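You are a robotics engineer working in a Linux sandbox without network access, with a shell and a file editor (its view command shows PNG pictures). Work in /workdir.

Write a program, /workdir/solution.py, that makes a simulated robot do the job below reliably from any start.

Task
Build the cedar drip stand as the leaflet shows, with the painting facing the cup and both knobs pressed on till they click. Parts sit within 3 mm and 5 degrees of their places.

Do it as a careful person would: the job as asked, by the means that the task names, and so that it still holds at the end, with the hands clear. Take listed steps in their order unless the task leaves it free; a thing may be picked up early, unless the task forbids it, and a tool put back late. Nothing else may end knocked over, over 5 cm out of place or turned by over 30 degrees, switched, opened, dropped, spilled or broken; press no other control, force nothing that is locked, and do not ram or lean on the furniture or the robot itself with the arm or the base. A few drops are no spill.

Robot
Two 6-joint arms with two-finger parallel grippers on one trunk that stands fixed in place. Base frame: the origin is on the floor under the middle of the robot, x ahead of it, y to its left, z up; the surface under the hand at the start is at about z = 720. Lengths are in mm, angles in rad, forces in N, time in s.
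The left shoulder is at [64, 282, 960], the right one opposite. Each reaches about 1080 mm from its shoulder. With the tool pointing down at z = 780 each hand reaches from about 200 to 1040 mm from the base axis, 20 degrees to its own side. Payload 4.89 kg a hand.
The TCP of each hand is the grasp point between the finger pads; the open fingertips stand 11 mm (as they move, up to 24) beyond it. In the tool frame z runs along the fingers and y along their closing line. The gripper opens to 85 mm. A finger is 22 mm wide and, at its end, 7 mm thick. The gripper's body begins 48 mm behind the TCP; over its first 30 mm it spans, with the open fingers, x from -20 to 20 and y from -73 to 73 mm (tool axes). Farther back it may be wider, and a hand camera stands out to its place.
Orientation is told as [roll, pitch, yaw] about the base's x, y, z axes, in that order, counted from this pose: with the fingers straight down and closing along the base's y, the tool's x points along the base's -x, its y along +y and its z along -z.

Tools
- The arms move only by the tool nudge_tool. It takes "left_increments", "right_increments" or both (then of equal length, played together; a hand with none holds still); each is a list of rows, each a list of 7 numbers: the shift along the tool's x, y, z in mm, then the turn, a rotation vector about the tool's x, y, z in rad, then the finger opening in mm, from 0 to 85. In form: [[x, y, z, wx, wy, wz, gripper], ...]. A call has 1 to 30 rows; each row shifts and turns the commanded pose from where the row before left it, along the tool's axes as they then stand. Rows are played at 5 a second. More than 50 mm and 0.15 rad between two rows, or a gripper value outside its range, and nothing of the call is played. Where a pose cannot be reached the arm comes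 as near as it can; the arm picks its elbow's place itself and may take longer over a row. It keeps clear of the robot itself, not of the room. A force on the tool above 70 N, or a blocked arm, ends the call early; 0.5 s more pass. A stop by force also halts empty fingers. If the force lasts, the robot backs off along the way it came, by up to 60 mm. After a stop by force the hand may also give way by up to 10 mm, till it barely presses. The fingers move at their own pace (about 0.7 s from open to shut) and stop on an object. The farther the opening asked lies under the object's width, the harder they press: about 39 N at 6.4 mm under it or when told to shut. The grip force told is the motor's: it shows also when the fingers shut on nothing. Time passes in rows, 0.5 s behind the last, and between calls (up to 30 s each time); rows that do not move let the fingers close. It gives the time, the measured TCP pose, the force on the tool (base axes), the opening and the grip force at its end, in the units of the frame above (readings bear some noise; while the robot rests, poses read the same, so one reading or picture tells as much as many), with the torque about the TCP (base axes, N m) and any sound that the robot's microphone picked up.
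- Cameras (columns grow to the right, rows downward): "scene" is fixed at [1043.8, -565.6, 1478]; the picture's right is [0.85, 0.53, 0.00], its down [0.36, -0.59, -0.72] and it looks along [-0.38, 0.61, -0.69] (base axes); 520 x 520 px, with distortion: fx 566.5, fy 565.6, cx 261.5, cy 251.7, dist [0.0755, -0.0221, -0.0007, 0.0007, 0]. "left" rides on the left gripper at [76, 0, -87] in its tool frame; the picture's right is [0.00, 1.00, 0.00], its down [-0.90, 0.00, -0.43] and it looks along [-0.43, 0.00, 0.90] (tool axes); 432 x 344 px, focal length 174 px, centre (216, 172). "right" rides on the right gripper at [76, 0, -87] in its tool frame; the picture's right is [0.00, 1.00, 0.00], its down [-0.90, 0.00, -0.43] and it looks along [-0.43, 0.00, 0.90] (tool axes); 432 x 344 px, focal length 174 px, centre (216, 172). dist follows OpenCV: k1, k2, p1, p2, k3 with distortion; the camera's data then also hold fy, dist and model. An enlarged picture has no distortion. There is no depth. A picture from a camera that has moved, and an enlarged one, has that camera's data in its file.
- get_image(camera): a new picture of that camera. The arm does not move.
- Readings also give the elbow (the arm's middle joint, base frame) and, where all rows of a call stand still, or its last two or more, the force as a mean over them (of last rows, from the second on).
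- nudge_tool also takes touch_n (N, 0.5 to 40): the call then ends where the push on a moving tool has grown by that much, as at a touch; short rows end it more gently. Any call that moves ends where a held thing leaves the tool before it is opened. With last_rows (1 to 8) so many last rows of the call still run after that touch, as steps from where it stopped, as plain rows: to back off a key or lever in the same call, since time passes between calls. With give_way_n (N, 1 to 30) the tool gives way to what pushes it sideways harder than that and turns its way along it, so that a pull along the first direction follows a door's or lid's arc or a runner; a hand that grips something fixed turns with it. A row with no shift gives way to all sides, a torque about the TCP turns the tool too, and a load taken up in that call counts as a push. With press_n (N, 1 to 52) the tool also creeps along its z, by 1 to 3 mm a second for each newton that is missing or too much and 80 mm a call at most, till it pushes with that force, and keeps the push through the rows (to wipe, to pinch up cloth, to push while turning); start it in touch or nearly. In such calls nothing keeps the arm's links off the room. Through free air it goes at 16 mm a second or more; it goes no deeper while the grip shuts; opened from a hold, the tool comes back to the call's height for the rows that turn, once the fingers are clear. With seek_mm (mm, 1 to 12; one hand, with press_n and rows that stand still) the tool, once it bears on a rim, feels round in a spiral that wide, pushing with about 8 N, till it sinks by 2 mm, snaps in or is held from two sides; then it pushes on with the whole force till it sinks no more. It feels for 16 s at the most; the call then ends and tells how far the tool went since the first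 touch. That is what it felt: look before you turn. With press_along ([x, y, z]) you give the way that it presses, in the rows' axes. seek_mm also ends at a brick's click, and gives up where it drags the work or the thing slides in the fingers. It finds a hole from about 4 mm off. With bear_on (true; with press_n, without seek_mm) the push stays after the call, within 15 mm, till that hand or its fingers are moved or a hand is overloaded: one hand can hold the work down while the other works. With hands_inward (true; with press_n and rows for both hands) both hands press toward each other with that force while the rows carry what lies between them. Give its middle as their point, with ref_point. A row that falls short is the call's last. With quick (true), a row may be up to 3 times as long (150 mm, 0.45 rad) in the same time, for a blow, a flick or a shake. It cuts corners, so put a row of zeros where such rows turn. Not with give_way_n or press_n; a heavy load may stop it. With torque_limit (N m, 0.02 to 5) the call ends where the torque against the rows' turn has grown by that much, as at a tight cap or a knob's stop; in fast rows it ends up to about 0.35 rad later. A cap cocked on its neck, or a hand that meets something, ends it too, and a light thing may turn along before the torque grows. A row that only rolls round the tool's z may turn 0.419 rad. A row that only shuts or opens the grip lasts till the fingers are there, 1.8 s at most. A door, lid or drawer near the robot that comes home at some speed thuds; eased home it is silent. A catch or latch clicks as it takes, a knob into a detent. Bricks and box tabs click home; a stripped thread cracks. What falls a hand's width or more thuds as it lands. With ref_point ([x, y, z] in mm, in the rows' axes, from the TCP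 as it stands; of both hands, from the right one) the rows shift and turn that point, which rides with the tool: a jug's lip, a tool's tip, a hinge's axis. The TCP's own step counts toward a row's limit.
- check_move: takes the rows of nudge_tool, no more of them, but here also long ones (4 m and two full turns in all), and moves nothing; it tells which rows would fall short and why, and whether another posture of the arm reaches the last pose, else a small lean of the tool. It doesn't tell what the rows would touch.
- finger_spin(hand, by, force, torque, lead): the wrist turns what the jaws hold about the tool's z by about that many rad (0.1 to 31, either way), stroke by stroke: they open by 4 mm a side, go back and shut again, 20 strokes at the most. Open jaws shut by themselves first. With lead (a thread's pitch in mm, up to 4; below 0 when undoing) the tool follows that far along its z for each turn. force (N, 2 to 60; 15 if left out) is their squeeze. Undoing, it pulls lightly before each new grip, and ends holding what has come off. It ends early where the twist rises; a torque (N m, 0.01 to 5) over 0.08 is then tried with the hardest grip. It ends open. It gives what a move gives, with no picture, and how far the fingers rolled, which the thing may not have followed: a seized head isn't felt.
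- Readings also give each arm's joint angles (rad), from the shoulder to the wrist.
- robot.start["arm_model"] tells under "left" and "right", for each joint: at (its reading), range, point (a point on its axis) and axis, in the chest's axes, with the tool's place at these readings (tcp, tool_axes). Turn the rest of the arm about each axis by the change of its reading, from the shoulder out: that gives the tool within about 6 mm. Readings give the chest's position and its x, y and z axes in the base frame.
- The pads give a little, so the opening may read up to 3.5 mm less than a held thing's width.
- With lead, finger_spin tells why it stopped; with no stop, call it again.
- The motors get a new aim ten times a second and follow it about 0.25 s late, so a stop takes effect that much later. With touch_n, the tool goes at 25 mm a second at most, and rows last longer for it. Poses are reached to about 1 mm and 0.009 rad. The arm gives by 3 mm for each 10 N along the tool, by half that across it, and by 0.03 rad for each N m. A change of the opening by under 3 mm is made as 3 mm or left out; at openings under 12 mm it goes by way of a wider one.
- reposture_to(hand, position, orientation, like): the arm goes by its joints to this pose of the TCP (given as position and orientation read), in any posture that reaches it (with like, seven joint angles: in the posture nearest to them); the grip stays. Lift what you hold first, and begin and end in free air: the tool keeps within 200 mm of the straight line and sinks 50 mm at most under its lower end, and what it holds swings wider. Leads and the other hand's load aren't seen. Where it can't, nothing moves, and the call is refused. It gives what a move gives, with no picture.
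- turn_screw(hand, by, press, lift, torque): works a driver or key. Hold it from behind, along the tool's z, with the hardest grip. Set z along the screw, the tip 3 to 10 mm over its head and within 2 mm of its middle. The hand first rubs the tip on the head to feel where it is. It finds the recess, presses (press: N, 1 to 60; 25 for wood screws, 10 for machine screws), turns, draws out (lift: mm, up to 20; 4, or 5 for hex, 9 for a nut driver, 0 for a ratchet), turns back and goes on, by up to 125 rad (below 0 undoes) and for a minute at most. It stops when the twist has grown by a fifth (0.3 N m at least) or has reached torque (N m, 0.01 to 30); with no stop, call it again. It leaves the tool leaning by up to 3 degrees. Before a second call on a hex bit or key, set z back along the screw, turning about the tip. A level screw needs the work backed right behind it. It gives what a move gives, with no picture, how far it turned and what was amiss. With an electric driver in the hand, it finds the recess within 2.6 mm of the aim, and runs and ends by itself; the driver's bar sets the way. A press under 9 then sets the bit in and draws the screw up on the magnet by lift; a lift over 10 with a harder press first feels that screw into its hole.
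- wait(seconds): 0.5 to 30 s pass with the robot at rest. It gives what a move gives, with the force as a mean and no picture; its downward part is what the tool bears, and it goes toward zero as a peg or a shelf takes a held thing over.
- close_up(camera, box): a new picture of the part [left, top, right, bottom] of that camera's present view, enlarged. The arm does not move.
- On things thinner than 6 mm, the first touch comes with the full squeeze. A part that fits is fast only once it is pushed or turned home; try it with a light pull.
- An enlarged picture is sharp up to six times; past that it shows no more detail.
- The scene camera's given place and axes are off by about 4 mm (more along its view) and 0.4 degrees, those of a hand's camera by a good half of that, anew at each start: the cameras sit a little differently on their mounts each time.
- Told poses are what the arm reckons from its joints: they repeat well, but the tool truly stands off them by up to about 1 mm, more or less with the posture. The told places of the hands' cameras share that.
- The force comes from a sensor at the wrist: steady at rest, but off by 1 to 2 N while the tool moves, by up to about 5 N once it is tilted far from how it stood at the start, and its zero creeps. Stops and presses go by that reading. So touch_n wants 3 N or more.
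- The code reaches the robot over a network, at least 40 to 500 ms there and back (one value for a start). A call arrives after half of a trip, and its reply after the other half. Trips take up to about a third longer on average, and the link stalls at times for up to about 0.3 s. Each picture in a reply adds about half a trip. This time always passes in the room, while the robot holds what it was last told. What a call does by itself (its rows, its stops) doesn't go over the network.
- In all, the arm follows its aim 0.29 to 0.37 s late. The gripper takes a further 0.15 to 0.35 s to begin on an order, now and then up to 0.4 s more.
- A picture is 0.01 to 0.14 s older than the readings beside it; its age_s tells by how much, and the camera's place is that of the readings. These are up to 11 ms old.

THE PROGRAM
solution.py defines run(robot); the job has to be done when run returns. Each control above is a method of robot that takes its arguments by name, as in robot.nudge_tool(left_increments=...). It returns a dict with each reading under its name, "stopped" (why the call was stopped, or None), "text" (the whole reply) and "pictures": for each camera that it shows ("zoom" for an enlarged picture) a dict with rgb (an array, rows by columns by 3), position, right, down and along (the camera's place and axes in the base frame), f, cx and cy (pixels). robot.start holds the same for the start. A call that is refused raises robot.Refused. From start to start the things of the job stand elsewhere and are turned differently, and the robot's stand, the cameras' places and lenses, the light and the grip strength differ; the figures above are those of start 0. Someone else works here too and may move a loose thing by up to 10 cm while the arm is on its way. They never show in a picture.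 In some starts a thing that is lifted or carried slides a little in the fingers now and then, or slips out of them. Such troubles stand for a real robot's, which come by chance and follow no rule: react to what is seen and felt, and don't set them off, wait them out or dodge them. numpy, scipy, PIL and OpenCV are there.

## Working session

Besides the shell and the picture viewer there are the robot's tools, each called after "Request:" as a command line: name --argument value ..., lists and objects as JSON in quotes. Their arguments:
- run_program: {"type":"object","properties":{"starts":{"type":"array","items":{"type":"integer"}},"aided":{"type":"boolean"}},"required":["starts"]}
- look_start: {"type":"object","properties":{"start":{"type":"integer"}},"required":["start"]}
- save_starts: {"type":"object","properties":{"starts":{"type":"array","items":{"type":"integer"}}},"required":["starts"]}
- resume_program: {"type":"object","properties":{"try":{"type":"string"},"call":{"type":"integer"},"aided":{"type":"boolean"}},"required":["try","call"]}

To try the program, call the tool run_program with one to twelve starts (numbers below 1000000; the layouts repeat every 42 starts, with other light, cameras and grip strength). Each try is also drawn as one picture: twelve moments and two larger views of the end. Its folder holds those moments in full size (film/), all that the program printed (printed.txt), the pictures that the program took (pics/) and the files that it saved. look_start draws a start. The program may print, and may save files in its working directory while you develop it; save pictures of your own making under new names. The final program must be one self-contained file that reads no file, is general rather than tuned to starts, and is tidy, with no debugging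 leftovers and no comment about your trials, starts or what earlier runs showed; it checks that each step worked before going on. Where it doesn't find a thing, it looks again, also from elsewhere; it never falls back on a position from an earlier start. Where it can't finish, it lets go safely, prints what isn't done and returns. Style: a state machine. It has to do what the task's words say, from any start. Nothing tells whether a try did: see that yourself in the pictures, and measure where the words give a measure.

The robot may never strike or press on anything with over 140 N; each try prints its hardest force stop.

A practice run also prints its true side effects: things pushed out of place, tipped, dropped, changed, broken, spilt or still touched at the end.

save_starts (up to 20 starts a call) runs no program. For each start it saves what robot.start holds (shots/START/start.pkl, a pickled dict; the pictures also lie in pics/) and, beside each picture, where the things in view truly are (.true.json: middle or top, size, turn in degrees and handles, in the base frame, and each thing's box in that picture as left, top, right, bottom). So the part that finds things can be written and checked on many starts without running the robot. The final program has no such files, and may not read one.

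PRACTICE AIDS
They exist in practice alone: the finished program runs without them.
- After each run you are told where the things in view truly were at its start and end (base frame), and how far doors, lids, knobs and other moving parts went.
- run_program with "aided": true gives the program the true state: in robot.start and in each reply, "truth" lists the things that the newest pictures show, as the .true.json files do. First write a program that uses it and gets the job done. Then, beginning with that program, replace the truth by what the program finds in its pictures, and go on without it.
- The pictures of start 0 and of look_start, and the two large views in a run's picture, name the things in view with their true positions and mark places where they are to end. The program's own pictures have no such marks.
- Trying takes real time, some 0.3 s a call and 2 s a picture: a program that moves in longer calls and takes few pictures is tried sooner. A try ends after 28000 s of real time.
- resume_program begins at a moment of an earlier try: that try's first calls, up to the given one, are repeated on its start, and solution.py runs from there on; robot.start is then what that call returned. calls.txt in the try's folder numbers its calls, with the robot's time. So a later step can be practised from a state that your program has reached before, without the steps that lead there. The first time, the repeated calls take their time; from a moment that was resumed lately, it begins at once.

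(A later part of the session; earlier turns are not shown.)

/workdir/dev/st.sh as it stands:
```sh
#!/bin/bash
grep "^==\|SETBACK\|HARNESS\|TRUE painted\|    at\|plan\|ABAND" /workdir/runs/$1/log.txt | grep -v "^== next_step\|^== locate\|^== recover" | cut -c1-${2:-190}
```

View /workdir/pics/m.png

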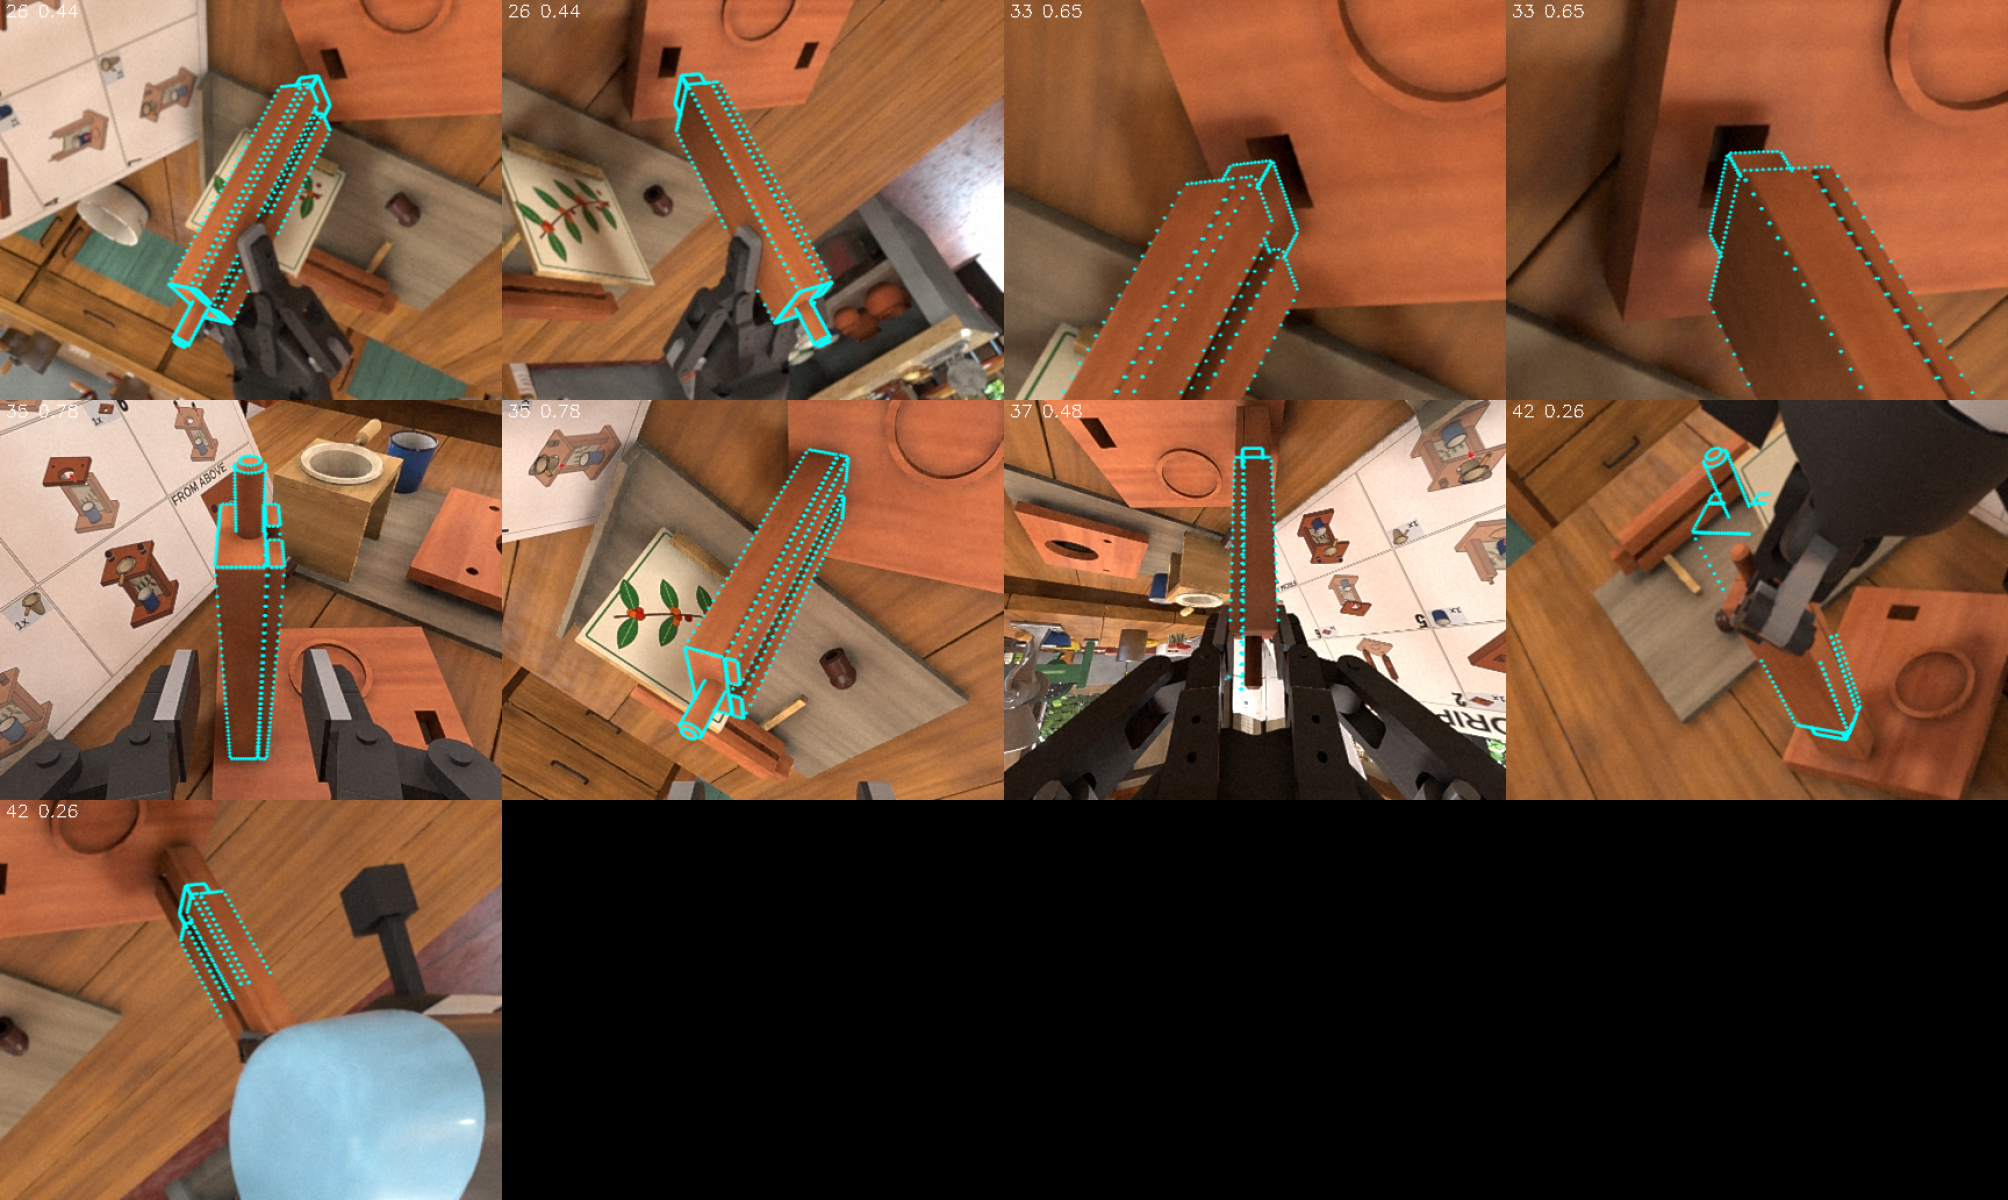

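```bash
cd /workdir && cat src/70_lookout.py; sed -n 1,200p src/20_shapes.py | grep -n "def make_post" -A32
```

```text
# ---------------------------------------------------------------- looking

WAYS = np.array([about(EZ, azimuth) @ about(EY, -height) @ EX
                 for azimuth in range(0, 360, 20) for height in (18, 32, 46, 60, 74)])
ROUND_AXES = [EZ, -EZ] + [about(EZ, yaw) @ about(EY, tilt) @ EZ
                          for tilt, step in ((86, 24), (45, 45), (130, 45)) for yaw in range(0, 360, step)]


class Sight:
    """A piece of the scene, given by points around it, and the subjects to be seen in it."""

    def __init__(self, points, border, subjects):
        self.points, self.border, self.subjects = points, border, subjects
        self.centre = (points.min(0) + points.max(0)) / 2
        self.radius = np.linalg.norm(points - self.centre, axis=1).max() + border
        self.distance = max(185.0, 2.2 * self.radius + 20)
        self.seen = [[s.visible(self.centre + self.distance * way, self.centre, self.radius) for s in subjects]
                     for way in WAYS]
        self.plenty = 0.75 * np.max([[len(points) for points in row] for row in self.seen], 0) + 1

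    def worth(self, eye, counts, taken):
        """From 0 to 1, what a view from the eye adds to those already taken."""
        value = np.sqrt(np.minimum(np.array(counts) / self.plenty, 1).prod())
        for view in taken:
            value *= ramp(np.linalg.norm(np.cross(unit(eye - self.centre), unit(view.eye - self.centre))), 0.25, 0.85)
        return value

    def worth_of(self, view, taken):
        counts = [view.shows(s.visible(view.eye, self.centre, self.radius)).sum() for s in self.subjects]
        return self.worth(view.eye, counts, taken)


class Lookout:
    """Takes the hands' cameras about, and finds and measures things with them."""

    def __init__(self, bench):
        self.bench, self.overview, self.table = bench, [], None
        self.fresh, self.shift, self.liking = False, np.zeros(3), np.ones(len(WAYS))

    def vary(self):
        """Look from other places than before."""
        self.shift, self.liking = RANDOM.uniform(-1, 1, 3) * (50, 60, 0), RANDOM.uniform(0.55, 1, len(WAYS))

    def picture(self, arm, sight=None):
        view = arm.picture(sight.points, sight.border) if sight else arm.picture()
        view.screens = view.screens + self.bench.other(arm).solids()
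        return view

    def survey(self, arms):
        """Wide pictures of the whole table from above."""
        self.overview, self.fresh = [], True
        for arm in arms:
            self.bench.park(arm)
            arm.set_fingers(FULL_OPEN)
        for arm in arms:
            side, views = np.sign(arm.kinematics.foot[1]), []
            for x, y, lean in ((570, 420, -6), (800, 330, -8), (740, 60, -5)):
                T = pose(about(EY, -lean) @ DOWN, vec(x, y * side, 1075) + self.shift)
                q = arm.kinematics.joints(T)
                if q is not None and arm.room(q, FULL_OPEN, self.bench.obstacles(arm)) > 10:
                    self.bench.travel(arm, [q])
                    if not arm.calibrated:
                        arm.calibrate()
                    views.append(self.picture(arm))
            cast = colour_cast(views) if views else np.zeros(2)
            arm.tint = arm.tint + cast
            for view in views:
                view.balance(cast)
            self.overview += views
            self.bench.park(arm)

    def find_fixtures(self):
        """Find the trays and the collecting cup; tells whether that worked."""
        bench, views = self.bench, self.overview
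        field = np.maximum(level_map(views, "grey", TABLE + TRAY_HEIGHT), level_map(views, "cedar", TABLE + 30))
        pair = TRAY.solids.placed(at(0, 245, 0)) + TRAY.solids.placed(at(0, -245, 0))
        best = None
        for _, T in footprints(field, pair, at(0, 0, TABLE + TRAY_HEIGHT), range(-15, 16, 3), True, 4):
            fits = [fit(TRAY, T @ at(0, y, 0), views, (14, 14, 1), (0.2, 0.2, 3)) for y in (-245, 245)]
            if not best or sum(f.share for f in fits) > sum(f.share for f in best):
                best = fits
        if not best or not all(f.good for f in best):
            return False
        wood = level_map(views, "wood", TABLE)
        bench.furnish([at(*f.T[:2, 3], TABLE + TRAY_HEIGHT, yaw_of(f.T)) for f in best], wood)
        away = bench.fixtures.distances(np.insert(CELLS, 2, TABLE + 5, 1)).min(0).reshape(GRID.shape[:2])
        self.table = bench.table.distances(np.insert(CELLS, 2, TABLE - 20, 1)).reshape(GRID.shape[:2]) < -10
        bench.bare_wood = ndimage.uniform_filter(wood * self.table, 25)
        field = level_map(views, "grey", TABLE + 48) * (away > 20)
        for _, T in footprints(field, BOWL.solids, at(0, 0, TABLE), [0], self.table, 4):
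            found = fit(BOWL, T, views, (16, 16, 2), 0.5)
            if found.good:
                bench.fixtures += BOWL.solids.placed(found.T).grown(4)
        return True

    def spots_of(self, kind, others):
        """(Score, pose) for the places where the wide pictures show a round part's colour and size."""
        found, radius = [], kind.corners[:, 0].max()
        decks = [part for part in self.bench.parts if part.done and part.kind.deck is not None]
        for floor, weight in [(TABLE + 2, 1.0)] + [(part.T[2, 3] + part.kind.deck, 0.6) for part in decks]:
            field = level_map(self.overview, kind.colour, floor + radius, others.grown(-2))
            region = self.table
            if weight < 1:
                region = self.bench.stand_space().distances(np.insert(CELLS, 2, floor, 1)).reshape(field.shape) < 0
            found += [(weight * score, pose(p=vec(*place, floor + radius) - kind.middle))
                      for score, place in blobs(field, radius, 4 * round(0.36 * radius + 1), region, 12)]
        return found

    def level_traces(self, kind, others, material="sought"):
        """(Score, pose) for the places where the wide pictures show the outline of a part that lies level."""
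        found = []
        for rest, height in itertools.product(kind.rests, (4, 18)):
            T = kind.grounded(rest[:3, :3], TABLE + height)
            heights = apply(T, kind.corners)[:, 2]
            level = heights.max() - 4 if np.ptp(heights) < 45 else heights.mean()
            field = level_map(self.overview, material, level, others.grown(-2)) * self.table
            traces = footprints(field, kind.shape.solids, T, range(0, 360, 8), self.table, 40)
            found += [pair for pair in traces if others.room(moved_balls(pair[1], kind.balls[::3])) > -22][:14]
        return sorted(found, key=lambda pair: -pair[0])[:14]

    def leaning_traces(self, kind):
        """(Score, pose) for the ways in which a part could fill the space where something like it is seen."""
        hull = Hull(self.overview)
        found = [pair for middle in hull.lumps(3) for pair in hull.lodge(kind, middle)]
        return sorted(found, key=lambda pair: -pair[0])[:20]

    def find_stand(self):
        """Find the stand anew in the wide pictures, whole or by its base alone."""
        bench, stand = self.bench, self.bench.stand()
        found = bench.subject(bench.base).fit(self.overview, (4, 4, 1), (0.3, 0.3, 2), np.zeros(3))
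        if found.share < 0.5:
            loose = bench.things([part for part in bench.parts if part.done])
            traces = self.level_traces(bench.base.kind, loose, "cedar")
            starts = [at(*T[:2, 3], stand.T[2, 3], yaw_of(T) + flip) for _, T in traces for flip in (0, 180)]
            found = max((Subject(shape, stand.T, loose).fit(self.overview, (10, 10, 1), (0.3, 0.3, 5), np.zeros(3),
                                                            [stand.T] + starts)
                         for shape in (stand.shape, BASE)), key=Fit.worth)
        if not found.good:
            raise Setback("the stand is not found")
        if max(gap(found.T, stand.T)) > 4:
            bench.move_stand(at(*found.T[:2, 3], stand.T[2, 3], yaw_of(found.T)))

    def strike_off(self, views, shift):
        """Count as not built in, and return, the parts that these views ought to show and do not."""
        parts = [part for part in self.bench.parts[1:] if part.done and part.kind.colour == "cedar"]
        fits = [self.bench.subject(part).fit(views, shift, 0.5, part.kind.middle) for part in parts]
        gone = [part for part, found in zip(parts, fits) if found.count > 50 and found.share < 0.27]
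        for part in gone:
            part.done = False
        return gone

    def place_parts(self, parts):
        """Note where the wide pictures suggest that these parts lie."""
        for part in parts:
            part.T = None if part.kind.round else part.T
        for part in sorted(parts, key=lambda p: p.kind.round):
            part.T = next(iter(self.guesses(part)), None)

    def guesses(self, part, thorough=False):
        """Poses in which the part may lie, by the wide pictures, the likeliest first."""
        bench, kind = self.bench, part.kind
        others = bench.things([part])
        taken = sum((p.solids() for p in bench.parts if p.T is not None and p is not part), bench.bounds)

        def rated(found):
            found = [pair for pair in found if taken.distances(apply(pair[1], kind.middle[None])).min() > -4]
            if kind.round:
                return found
            fits = [(score, fit(kind.shape, T, self.overview, 8.0, 7.0, others, kind.middle)) for score, T in found]
            return [(score / 4 + f.share * ramp(f.count, -400, 500), f.T)
                    for score, f in fits if f.share > 0.25 and bench.possible(part, f.T, 4.0)]

        found = [(0.8, bench.trays[tray] @ T) for tray, T in kind.stores]
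        found += [] if part.T is None else [(1.0, part.T)]
        found = rated(found + ([(0.3, bench.seats(part)[0])] if part.grasped else []))
        if kind.round:
            found += rated(self.spots_of(kind, others))
        elif thorough or all(score < 0.7 for score, _ in found):
            for view in self.overview:
                view.seek(kind.colour, others + bench.table)
            found += rated(self.level_traces(kind, others))
            if thorough or all(score < 0.7 for score, _ in found):
                found += rated(self.leaning_traces(kind))
        poses = []
        for _, T in sorted(found, key=lambda pair: -pair[0]):
            if all(np.linalg.norm(apply(T, kind.middle) - apply(P, kind.middle)) > 22 for P in poses):
                poses.append(T)
        return poses[:4]

    def viewpoints(self, arm, sight, taken, elevation, keep_off):
        """Joints from which the arm's camera adds to the views taken, the best first."""
        other, obstacles = self.bench.other(arm).solids(), self.bench.obstacles(arm) + keep_off
        liking = self.liking * np.exp(-((np.degrees(np.arcsin(WAYS[:, 2])) - elevation) / 55) ** 2)

        def worth(i, scale, seen):
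            eye = sight.centre + scale * sight.distance * WAYS[i]
            seen = seen or [s.visible(eye, sight.centre, sight.radius) for s in sight.subjects]
            return liking[i] * sight.worth(eye, [(~other.hide(eye, points)).sum() for points in seen], taken) + 1e-6

        costs = -np.log([worth(i, 1.0, seen) for i, seen in enumerate(sight.seen)])
        found = [(3.0, None)]
        for i, scale in itertools.product(np.argsort(costs), (1.0, 1.3, 1.7)):
            least, options = found[:3][-1][0] - 0.6 * np.log(scale) - costs[i], []
            for roll, above in itertools.product(range(0, 360, 30), (16, 28)) if least > 0 else ():
                R = frame(-WAYS[i], -EZ) @ about(EZ, roll) @ about(EX, -above)
                q = arm.kinematics.joints(pose(R, sight.centre + scale * sight.distance * WAYS[i]) @ inv(arm.mount), 12)
                if q is not None:
                    options.append((0.1 * abs(q - arm.joints).max() + above / 300, q))
            for cost, q in sorted(options, key=lambda option: option[0]):
                if cost < least and arm.room(q, arm.opening, obstacles) > 18:
                    found.append((cost + 0.6 * np.log(scale) - np.log(worth(i, scale, None)), q))
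                    found.sort(key=lambda option: option[0])
                    break
        return [q for cost, q in found[:3] if cost < 3.0]

    def two_views(self, sight, movers, elevation, keep_off=Solids(), anew=False):
        """Pictures of the sight from two sides, from where the cameras are if that will do."""
        views = []
        for arm in [] if anew else self.bench.arms:
            if np.linalg.norm(arm.T[:3, 3] - sight.centre) < 1.8 * sight.distance and arm.sees(sight.centre):
                view = self.picture(arm, sight)
                if sight.worth_of(view, views) > 0.45:
                    views.append(view)
        for arm in movers:
            while len(views) < 2:
                places = self.viewpoints(arm, sight, views, elevation, keep_off)
                if not places:
                    break
                self.bench.travel(arm, places, keep_off=keep_off)
                views.append(self.picture(arm, sight))
        if not views:
            raise Setback("no camera finds a place to look from")
        return views

    def examine(self, part, guess):
        """Look at a part closely from two sides; tells whether it is there, and notes its pose."""
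        bench, kind = self.bench, part.kind
        part.T, middle = guess, apply(guess, kind.middle)
        arms = sorted(bench.arms, key=lambda arm: np.linalg.norm(middle - arm.kinematics.foot))
        arms = [arm for arm in arms if arm is not bench.giver]
        for arm in arms[1:]:
            bench.park(arm)
        subject = bench.subject(part)
        views = self.two_views(Sight(apply(guess, kind.corners), 16.0, [subject]), arms, 52.0)
        if kind.round:
            turns = [guess[:3, :3]] + [frame(axis, vec(0.1, 0.2, 1)) for axis in ROUND_AXES]
            centres = middle, thickest(views, kind.colour, middle)
            starts = [pose(R, centre - R @ kind.middle) for R in turns for centre in centres]
            found = subject.fit(views, kind.middle[2] / 5 + 2, (14, 14, 0.1), kind.middle, starts)
        else:
            found = subject.fit(views, 9.0, 7.0, kind.middle, [guess, guess])
            if found.share < 0.72:
                starts = [found.T @ turned_about(corner, about(axis, angle)) for corner in kind.corners[[0, 3, 5, 6]]
                          for axis in (EX, EY, EZ) for angle in (-28, -14, 14, 28)]
                found = found.unless(subject.fit(views, 9.0, 7.0, kind.middle, starts))
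            starts = [T @ twin for T in (found.T, guess) for twin in kind.twins]
            found = found.unless(subject.fit(views, 9.0, 7.0, kind.middle, starts))
        part.T = kind.levelled(found.T) if found.good and bench.possible(part, found.T, 1.0) else None
        return part.T is not None

    def anchor(self, views, centre, shift, without=None):
        """Set each view right by the stand that it shows; returns those for which that worked."""
        bench, stand = self.bench, self.bench.stand(without)
        pivot = apply(inv(stand.T), centre)
        fits = [stand.fit([view], (shift, shift, 0.5), (0.25, 0.25, shift / 3), pivot) for view in views]
        kept = [(view, found) for view, found in zip(views, fits) if found.good]
        if kept:
            surest = max((found for _, found in kept), key=Fit.worth).T
            T = at(0, 0, stand.T[2, 3], yaw_of(surest))
            bench.move_stand(shifted(T, (apply(surest, pivot) - apply(T, pivot)) * (1, 1, 0)))
        for view, found in kept:
            view.T = bench.base.T @ inv(found.T) @ view.T
        return [view for view, _ in kept]
139:def make_post():
140-    """Origin in the middle of the lower shoulder, z up to the pin, the groove toward +x."""
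141-    s = Shape("cedar", 5.0)
142-    body, tip = (0, POST_LENGTH), POST_LENGTH + PIN_LENGTH
143-    s.block((-12, 6), (-20, 20), body, bevel=0.3, end_step=1.5, without=[(0, 1)])
144-    s.block((6, 12), (-20, -4), body, bevel=0.3, end_step=1.5, without=[(0, 0)])
145-    s.block((6, 12), (4, 20), body, bevel=0.3, end_step=1.5, without=[(0, 0)])
146-    s.block((-7, 7), (-12, 12), (1.7 - TENON_LENGTH, 0), step=1.2, without=[(2, 1), (2, 0)], solid=False)
147-    s.rectangle((-5.3, 5.3), (-10.3, 10.3), -TENON_LENGTH, -EZ, step=1.5)
148-    s.solid(Solids.box((-7, 7), (-12, 12), (-TENON_LENGTH, 0)))
149-    s.lathe([(5, POST_LENGTH), (5, tip - 1.7)], step=1.2)
150-    s.circle(3.3, tip, (0, 1), (-1, 0), step=1.2)
151-    s.circle(5, tip - 1.7, (1, 1), (-1, 1), step=1.2)
152-    s.solid(Solids.cylinder(5, (POST_LENGTH, tip)))
153-    return s
154-
155-
156-def make_panel():
157-    """Origin in the middle of the lower edge; the painting, leaves within a border, faces -y."""
158-    s = Shape("any", 3.0, 0.55)
159-    s.block((-55, 55), (-3, 3), (0, PANEL_HEIGHT), bevel=0.15)
160-    for inset in (3.8, 5.3):
161-        x, low, high = 55 - inset, inset, PANEL_HEIGHT - inset
162-        s.face([(-x, -3, low), (x, -3, low), (x, -3, high), (-x, -3, high)], -EY, step=6.0)
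163-    leaf = [(13, 0, 0), (5, 0, 5.2), (-5, 0, 5.2), (-13, 0, 0), (-5, 0, -5.2), (5, 0, -5.2)]
164-    for x, z, slope in ((-35.4, 52.4, 96), (-12.4, 61, 97), (10.6, 77.4, 101), (31.7, 96, 96),
165-                        (-22.7, 26.7, 136), (2.5, 33.4, 135), (24.4, 49.7, 136)):
166-        s.face(apply(pose(about(EY, -slope), (x, -3, z)), leaf), -EY, step=4.0)
167-    return s
168-
169-
170-def make_cup():
171-    """Origin in the middle of the foot."""
```

```bash
cd /workdir && grep -c "would meet" runs/*/log.txt | grep -v ":0"; grep -h "TEXT" runs/0[12]*/log.txt runs/03*/log.txt | sed 's/[0-9.]\+/N/g' | sort | uniq -c | sort -rn | head -20; cat dev/util.py; cat dev/debug.py | head -120
```

```text
runs/032_start54/log.txt:6
      6       TEXT ["right hand out of reach, approached as far as the arm can: row N (row N: the arm would meet the robot's body; short by N mm and N rad)"]
import pickle,numpy as np,cv2,glob,json
from lib import *
np.set_printoptions(suppress=True,precision=2,linewidth=180)
def load(f): return View(pickle.load(open(f,'rb'))['pic'])
def overlay(view,items,k=2,screens=None):
    im=cv2.resize(np.clip(view.rgb,0,255).astype(np.uint8),None,fx=k,fy=k,interpolation=cv2.INTER_CUBIC)
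    for shape,T in items:
        s=shape.outline(apply(inv(T),view.eye)); P=apply(T,s[:,0]); P=P[view.shows(P)]
        if screens is not None: P=P[~screens.hide(view.eye,P,-.8)]
        for u in view.project(P)[0]:
            c=((u+.5)*k-.5); cv2.circle(im,(int(c[0]*16),int(c[1]*16)),14,(0,255,255),-1,cv2.LINE_AA,4)
    return im
def sheet(ims,n,out='/workdir/pics/m.png'):
    h=max(i.shape[0] for i in ims);w=max(i.shape[1] for i in ims)
    W=np.zeros((h*((len(ims)+n-1)//n),w*n,3),np.uint8)
    for i,im in enumerate(ims): W[h*(i//n):h*(i//n)+im.shape[0],w*(i%n):w*(i%n)+im.shape[1]]=im
    cv2.imwrite(out,W[...,::-1])
def show(T): return f'{T[:3,3]} yaw {yaw_of(T):.2f} z {T[:3,2]*100}'
def residuals(shape,T,view,reach=2):
    t=Traces(shape,T,view,reach,np.zeros(3),Solids())
    o,w=t.match(np.zeros(6),.8); d=o/t.scale
    groups={}
    for s,dd,ww in zip(t.samples,d,w):
        if ww<.1: continue
        p,tn=s[0],s[1]
        if abs(abs(tn).max()-1)<1e-6: key=('L',)+tuple(np.round(np.where(abs(tn)>.5,999,p),1))+tuple(np.round(s[3],1)+0)
        else: key=('C',round(p[2],1),round(float(s[3][2]),1),int(np.sign(np.cross(s[1],s[3])[2])),int(np.sign(p[0]))*(abs(p[0])>45))
        groups.setdefault(key,[]).append(dd)
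    for k,v in groups.items():
        if len(v)>3: print('    ',' '.join(str(x) for x in k).replace('999.0','*'),len(v),f'inward {np.median(v):.2f} sd {np.std(v):.2f}')


# ======================================================= development wrapper
import pickle, time, os, traceback, sys
np.set_printoptions(suppress=True, precision=2, linewidth=200)
DEV = dict(n=0, calls=0, log=open('log.txt', 'w'), fits=0)
import builtins
def L(*a): builtins.print(*a, file=DEV['log'], flush=True)
_print = builtins.print
def print(*a, **k):
    if str(a[0]).startswith('DEV'): L('  ', *a)
    else: _print(*a, **k)
def _show(T): return 'None' if T is None else f'{T[:3,3].round(1)} yaw {yaw_of(T):.1f} z {T[:3,2].round(3)}'
def _pack(v): return dict(rgb=v.rgb.astype(np.uint8), T=v.T.copy(), f=v.f, centre=v.centre, screens=(v.screens.poses, v.screens.halves, v.screens.radii), tint=getattr(v, 'tint', (0, 0)))
_balance = View.balance
def balance(self, tint):
    self.tint = np.add(getattr(self, 'tint', (0, 0)), tint); _balance(self, tint)
View.balance = balance
_sfit = Subject.fit
def sfit(self, views, shift, angle, pivot, starts=None):
    t = time.process_time(); f = _sfit(self, views, shift, angle, pivot, starts); DEV['fits'] += 1
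    name = next((k for k, v in KINDS.items() if v.shape is self.shape), 'stand')
    d = inv(self.T) @ f.T
    L(f'   fit#{DEV["fits"]} {name} views {len(views)} share {f.share:.2f} n {f.count} moved {apply(d, pivot) - pivot} {np.degrees(turn_of(d[:3,:3]))} {time.process_time()-t:.1f}s')
    sh = self.shape
    pickle.dump(dict(name=name, views=[_pack(v) for v in views], T=self.T, found=f.T, share=f.share, shift=shift, angle=angle, pivot=pivot, starts=starts,
                     screens=(self.screens.poses, self.screens.halves, self.screens.radii),
                     shape=None if name != 'stand' else (sh.samples, sh.lathes, (sh.solids.poses, sh.solids.halves, sh.solids.radii), (sh.screens.poses, sh.screens.halves, sh.screens.radii))),
                open(f'fit{DEV["fits"]:03d}.pkl', 'wb'))
    return f
Subject.fit = sfit
_survey = Lookout.survey
def survey(self, *a, **k):
    _survey(self, *a, **k); DEV['n'] += 1
    pickle.dump([_pack(v) for v in self.overview], open(f'survey{DEV["n"]}.pkl', 'wb'))
Lookout.survey = survey
class Spy:
    def __init__(s, r): s.r = r; s.start = r.start; s.Refused = r.Refused
    def __getattr__(s, k):
        def call(**kw):
            DEV['calls'] += 1; out = getattr(s.r, k)(**kw)
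            if k not in ('close_up', 'get_image'):
                h = 'left' if 'left_increments' in kw else 'right'; rows = kw.get(h + '_increments', [])
                opts = {a: b for a, b in kw.items() if 'incr' not in a and 'along' not in a}
                extra = {a: b for a, b in out.items() if 'sound' in a or 'hear' in a}
                L(f'  {DEV["calls"]} t={out.get("clock")} {k[:5]} {h[0]} n={len(rows)} {opts or ""} p={np.array(out[h+"_position"])} F={np.array(out[h+"_ft_force"])} o={out[h+"_opening"]} {(out["stopped"] or "")[:110]} {extra or ""}')
                tail = [l for l in out['text'].split('\n') if 'short' in l or 'could not' in l]
                if tail: L('      TEXT', tail)
            return out
        return call
def _snapshot(b):
    be = b.bench; S = lambda s: (s.poses, s.halves, s.radii)
    return dict(parts=[(p.T, p.done, p.seat) for p in be.parts], names=[p.name for p in be.parts], fixtures=S(be.fixtures), bounds=S(be.bounds), middle=be.middle, top=S(be.table), trays=be.trays, bare=be.bare_wood, site=be.site,
                arms=[(a.mount, a.tint, a.aim, a.grip, a.calibrated) for a in be.arms], table=b.lookout.table, start={k: v for k, v in be.arms[0].robot.start.items() if k != 'truth'}, calls=DEV['calls'])
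def _restore(b, s):
    be = b.bench
    be.parts[:] = [p for p in be.parts if p.name in s.get('names', [p.name])]
    for p, (T, done, seat) in zip(be.parts, s['parts']): p.T, p.done, p.seat = T, done, seat
    be.fixtures, be.bounds, be.middle, be.trays, be.bare_wood, be.site = Solids(*s['fixtures']), Solids(*s['bounds']), s['middle'], s['trays'], s['bare'], s['site']
    b.lookout.table = s['table']; be.table = Solids(*s['top']) if 'top' in s else Solids.box((-365, 415), (-540, 560), (-40, 0), be.middle); b.plan = Plan(be.arms[0], None, None, 0, False)
    for a, v in zip(be.arms, s['arms']): a.mount, a.tint, a.aim, a.grip, a.calibrated = v
def _wrap(name):
    f = getattr(Builder, name)
    def g(self):
        L(f'== {name} [{self.part.name if self.part else ""}] call {DEV["calls"]} cpu {time.process_time():.0f}')
        if name == 'next_step':
            pickle.dump(_snapshot(self), open(f'snap{DEV["calls"]}.pkl', 'wb'))
            if STOP_AFTER and any(p.done and p.name == STOP_AFTER for p in self.bench.parts): return None
        try: out = f(self)
        except Setback as e: L('!! SETBACK', e); raise
        if name == 'start':
            for p in self.bench.parts: L('   ', p.name, _show(p.T))
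            L('    site', _show(self.bench.site))
        if name == 'locate': L('    at', _show(self.part.T))
        if name == 'choose_way' and self.trick: L('    plan trick', self.trick[0].name, _show(self.trick[1].entry[1]) + f' opening {self.trick[1].opening:.1f} grasp {self.trick[1].grasp.T[:3,3].round()}' if len(self.trick) == 2 else _show(self.trick[2]))
        elif name in ('choose_way', 'hold_out', 'lift') and self.plan and self.plan.grasp and (name != 'lift' or self.trick):
            p = self.plan; L(f'    plan {p.arm.name} cost {p.cost:.2f} final {p.final} mating {p.mating} grasp {p.grasp.T[:3,3].round()} z {p.grasp.T[:3,2].round(2)} x {p.grasp.T[:3,0].round(2)} goal {_show(p.goal)}')
        return out
    setattr(Builder, name, g)
for _n in STATES: 
    if hasattr(Builder, _n): _wrap(_n)
def run(robot):
    spy = Spy(robot)
    if RESUME:
        t = next((t['centre'] for t in robot.get_image(camera='scene').get('truth') or [] if t['name'] == 'cedar stand base'), [0, 0]); s = min((pickle.load(open(f, 'rb')) for f in RESUME.split()), key=lambda s: np.linalg.norm(s['parts'][0][0][:2, 3] - t[:2])); now = dict(robot.start); spy.start = s['start']; DEV['calls'] = s['calls']
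        b = Builder(spy); b.bench.arms[0].note(robot.wait(seconds=0.5)); DEV['calls'] += 2; _restore(b, s); b.start, real = b.next_step, b.start
    else: b = Builder(spy)
    try: b.run()
    except Exception: L(traceback.format_exc()); print(traceback.format_exc()[-600:])
    L('END calls', DEV['calls'], 'cpu', time.process_time())
```

```bash
cd /workdir/dev && ./st.sh 032_start58 200 | tail -32; ./st.sh 032_start46 200 | grep -B12 -A3 "ABAND\|not where"
```

```text
== choose_way [first post] call 52 cpu 111
    plan right cost 1.71 final True mating True grasp [ -0. -12. 113.] z [ 0.    0.94 -0.34] x [0.   0.34 0.94] goal [817.8 -55.2 740. ] yaw -154.0 z [0. 0. 1.]
== grasp [first post] call 52 cpu 111
== lift [first post] call 57 cpu 112
== carry [first post] call 59 cpu 113
   HARNESS opens at row 23 of 29
!! SETBACK it has slipped out of the fingers
    at [ 795.9 -112.7  760.4] yaw -147.7 z [ 0.53 -0.84 -0.07]
== choose_way [first post] call 81 cpu 146
    plan right cost 0.58 final True mating True grasp [ -0. -11. 115.] z [ 0.    0.82 -0.57] x [-0.   -0.57 -0.82] goal [817.8 -55.2 740. ] yaw -154.0 z [0. 0. 1.]
== grasp [first post] call 81 cpu 146
== lift [first post] call 86 cpu 147
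== carry [first post] call 88 cpu 147
== align [first post] call 89 cpu 147
== insert [first post] call 101 cpu 157
== release [first post] call 108 cpu 157
== check [first post] call 110 cpu 157
    at [ 879.5 -392.1  757.1] yaw 90.0 z [-1. -0. -0.]
== choose_way [second post] call 118 cpu 170
    plan right cost 0.28 final True mating True grasp [ -0. -10. 116.] z [ 0.    0.72 -0.69] x [0.   0.69 0.72] goal [ 705.7 -109.8  740. ] yaw 25.8 z [0. 0. 1.]
== grasp [second post] call 118 cpu 170
== lift [second post] call 124 cpu 171
== carry [second post] call 126 cpu 172
   HARNESS opens at row 26 of 30
!! SETBACK it has slipped out of the fingers
    at [ 621.7 -184.5  759.5] yaw -0.4 z [ 0.03  1.   -0.04]
== choose_way [second post] call 149 cpu 204
!! SETBACK no grasp is found for it
    at [ 622.1 -185.6  758.8] yaw -0.5 z [ 0.03  1.   -0.04]
== choose_way [second post] call 170 cpu 223
!! SETBACK no grasp is found for it
== give_up [second post] call 170 cpu 224
== choose_way [panel] call 146 cpu 120
    plan right cost 0.00 final True mating True grasp [  0.   0. 120.] z [ 0.  0. -1.] x [ 1. -0.  0.] goal [731.3 -86.9 740. ] yaw -136.8 z [0. 0. 1.]
== grasp [panel] call 146 cpu 120
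      TRUE painted panel [680.0, -254.0, 788.0] -179.0 6
== lift [panel] call 151 cpu 121
== carry [panel] call 153 cpu 121
== align [panel] call 154 cpu 121
== carry [panel] call 160 cpu 126
== align [panel] call 161 cpu 126
== insert [panel] call 171 cpu 131
== insert [panel] call 188 cpu 137
== insert [panel] call 201 cpu 142
!! SETBACK the stand is not where it was
== carry [panel] call 225 cpu 159
== align [panel] call 226 cpu 159
== carry [panel] call 232 cpu 164
--
    plan left cost 0.00 final True mating True grasp [ 2.  0. 58.] z [-0.26  0.   -0.97] x [-0.97  0.    0.26] goal [684.3 -71.6 740. ] yaw 134.2 z [0. 0. 1.]
== grasp [cup] call 293 cpu 189
== lift [cup] call 298 cpu 190
== carry [cup] call 300 cpu 190
   HARNESS opens at row 12 of 30
!! SETBACK it has slipped out of the fingers
    at [589.5 457.7 744.9] yaw 108.7 z [0.95 0.32 0.05]
== choose_way [cup] call 324 cpu 203
!! SETBACK no grasp is found for it
    at [589.8 457.6 745.7] yaw 108.8 z [0.95 0.32 0.04]
== choose_way [cup] call 346 cpu 214
!! SETBACK no grasp is found for it
ABANDONED cup [589.8 457.6 745.7] yaw 108.8 z [0.95 0.32 0.04]
    at [810.  176.4 739.9] yaw 91.2 z [ 0. -0.  1.]
== choose_way [top board] call 350 cpu 216
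    plan left cost 0.30 final True mating True grasp [ 0. 39. 17.] z [ 0.  0. -1.] x [-1.  0.  0.] goal [701.  -88.8 900. ] yaw -135.8 z [0. 0. 1.]
--
    plan left cost 0.17 final True mating True grasp [  0. -70.  21.] z [ 0.  0. -1.] x [0. 1. 0.] goal [683.9 -72.5 914. ] yaw -135.8 z [0. 0. 1.]
== grasp [sock] call 533 cpu 291
== lift [sock] call 538 cpu 292
== carry [sock] call 540 cpu 292
   HARNESS opens at row 11 of 15
!! SETBACK it has slipped out of the fingers
    at [640.   25.3 756.1] yaw -81.9 z [0.42 0.85 0.31]
== choose_way [sock] call 562 cpu 318
!! SETBACK no grasp is found for it
    at [639.1  24.9 756.1] yaw -82.7 z [0.44 0.84 0.32]
== choose_way [sock] call 581 cpu 328
!! SETBACK no grasp is found for it
ABANDONED sock [639.1  24.9 756.1] yaw -82.7 z [0.44 0.84 0.32]
== inspect [] call 581 cpu 328
== finish [] call 586 cpu 330
```

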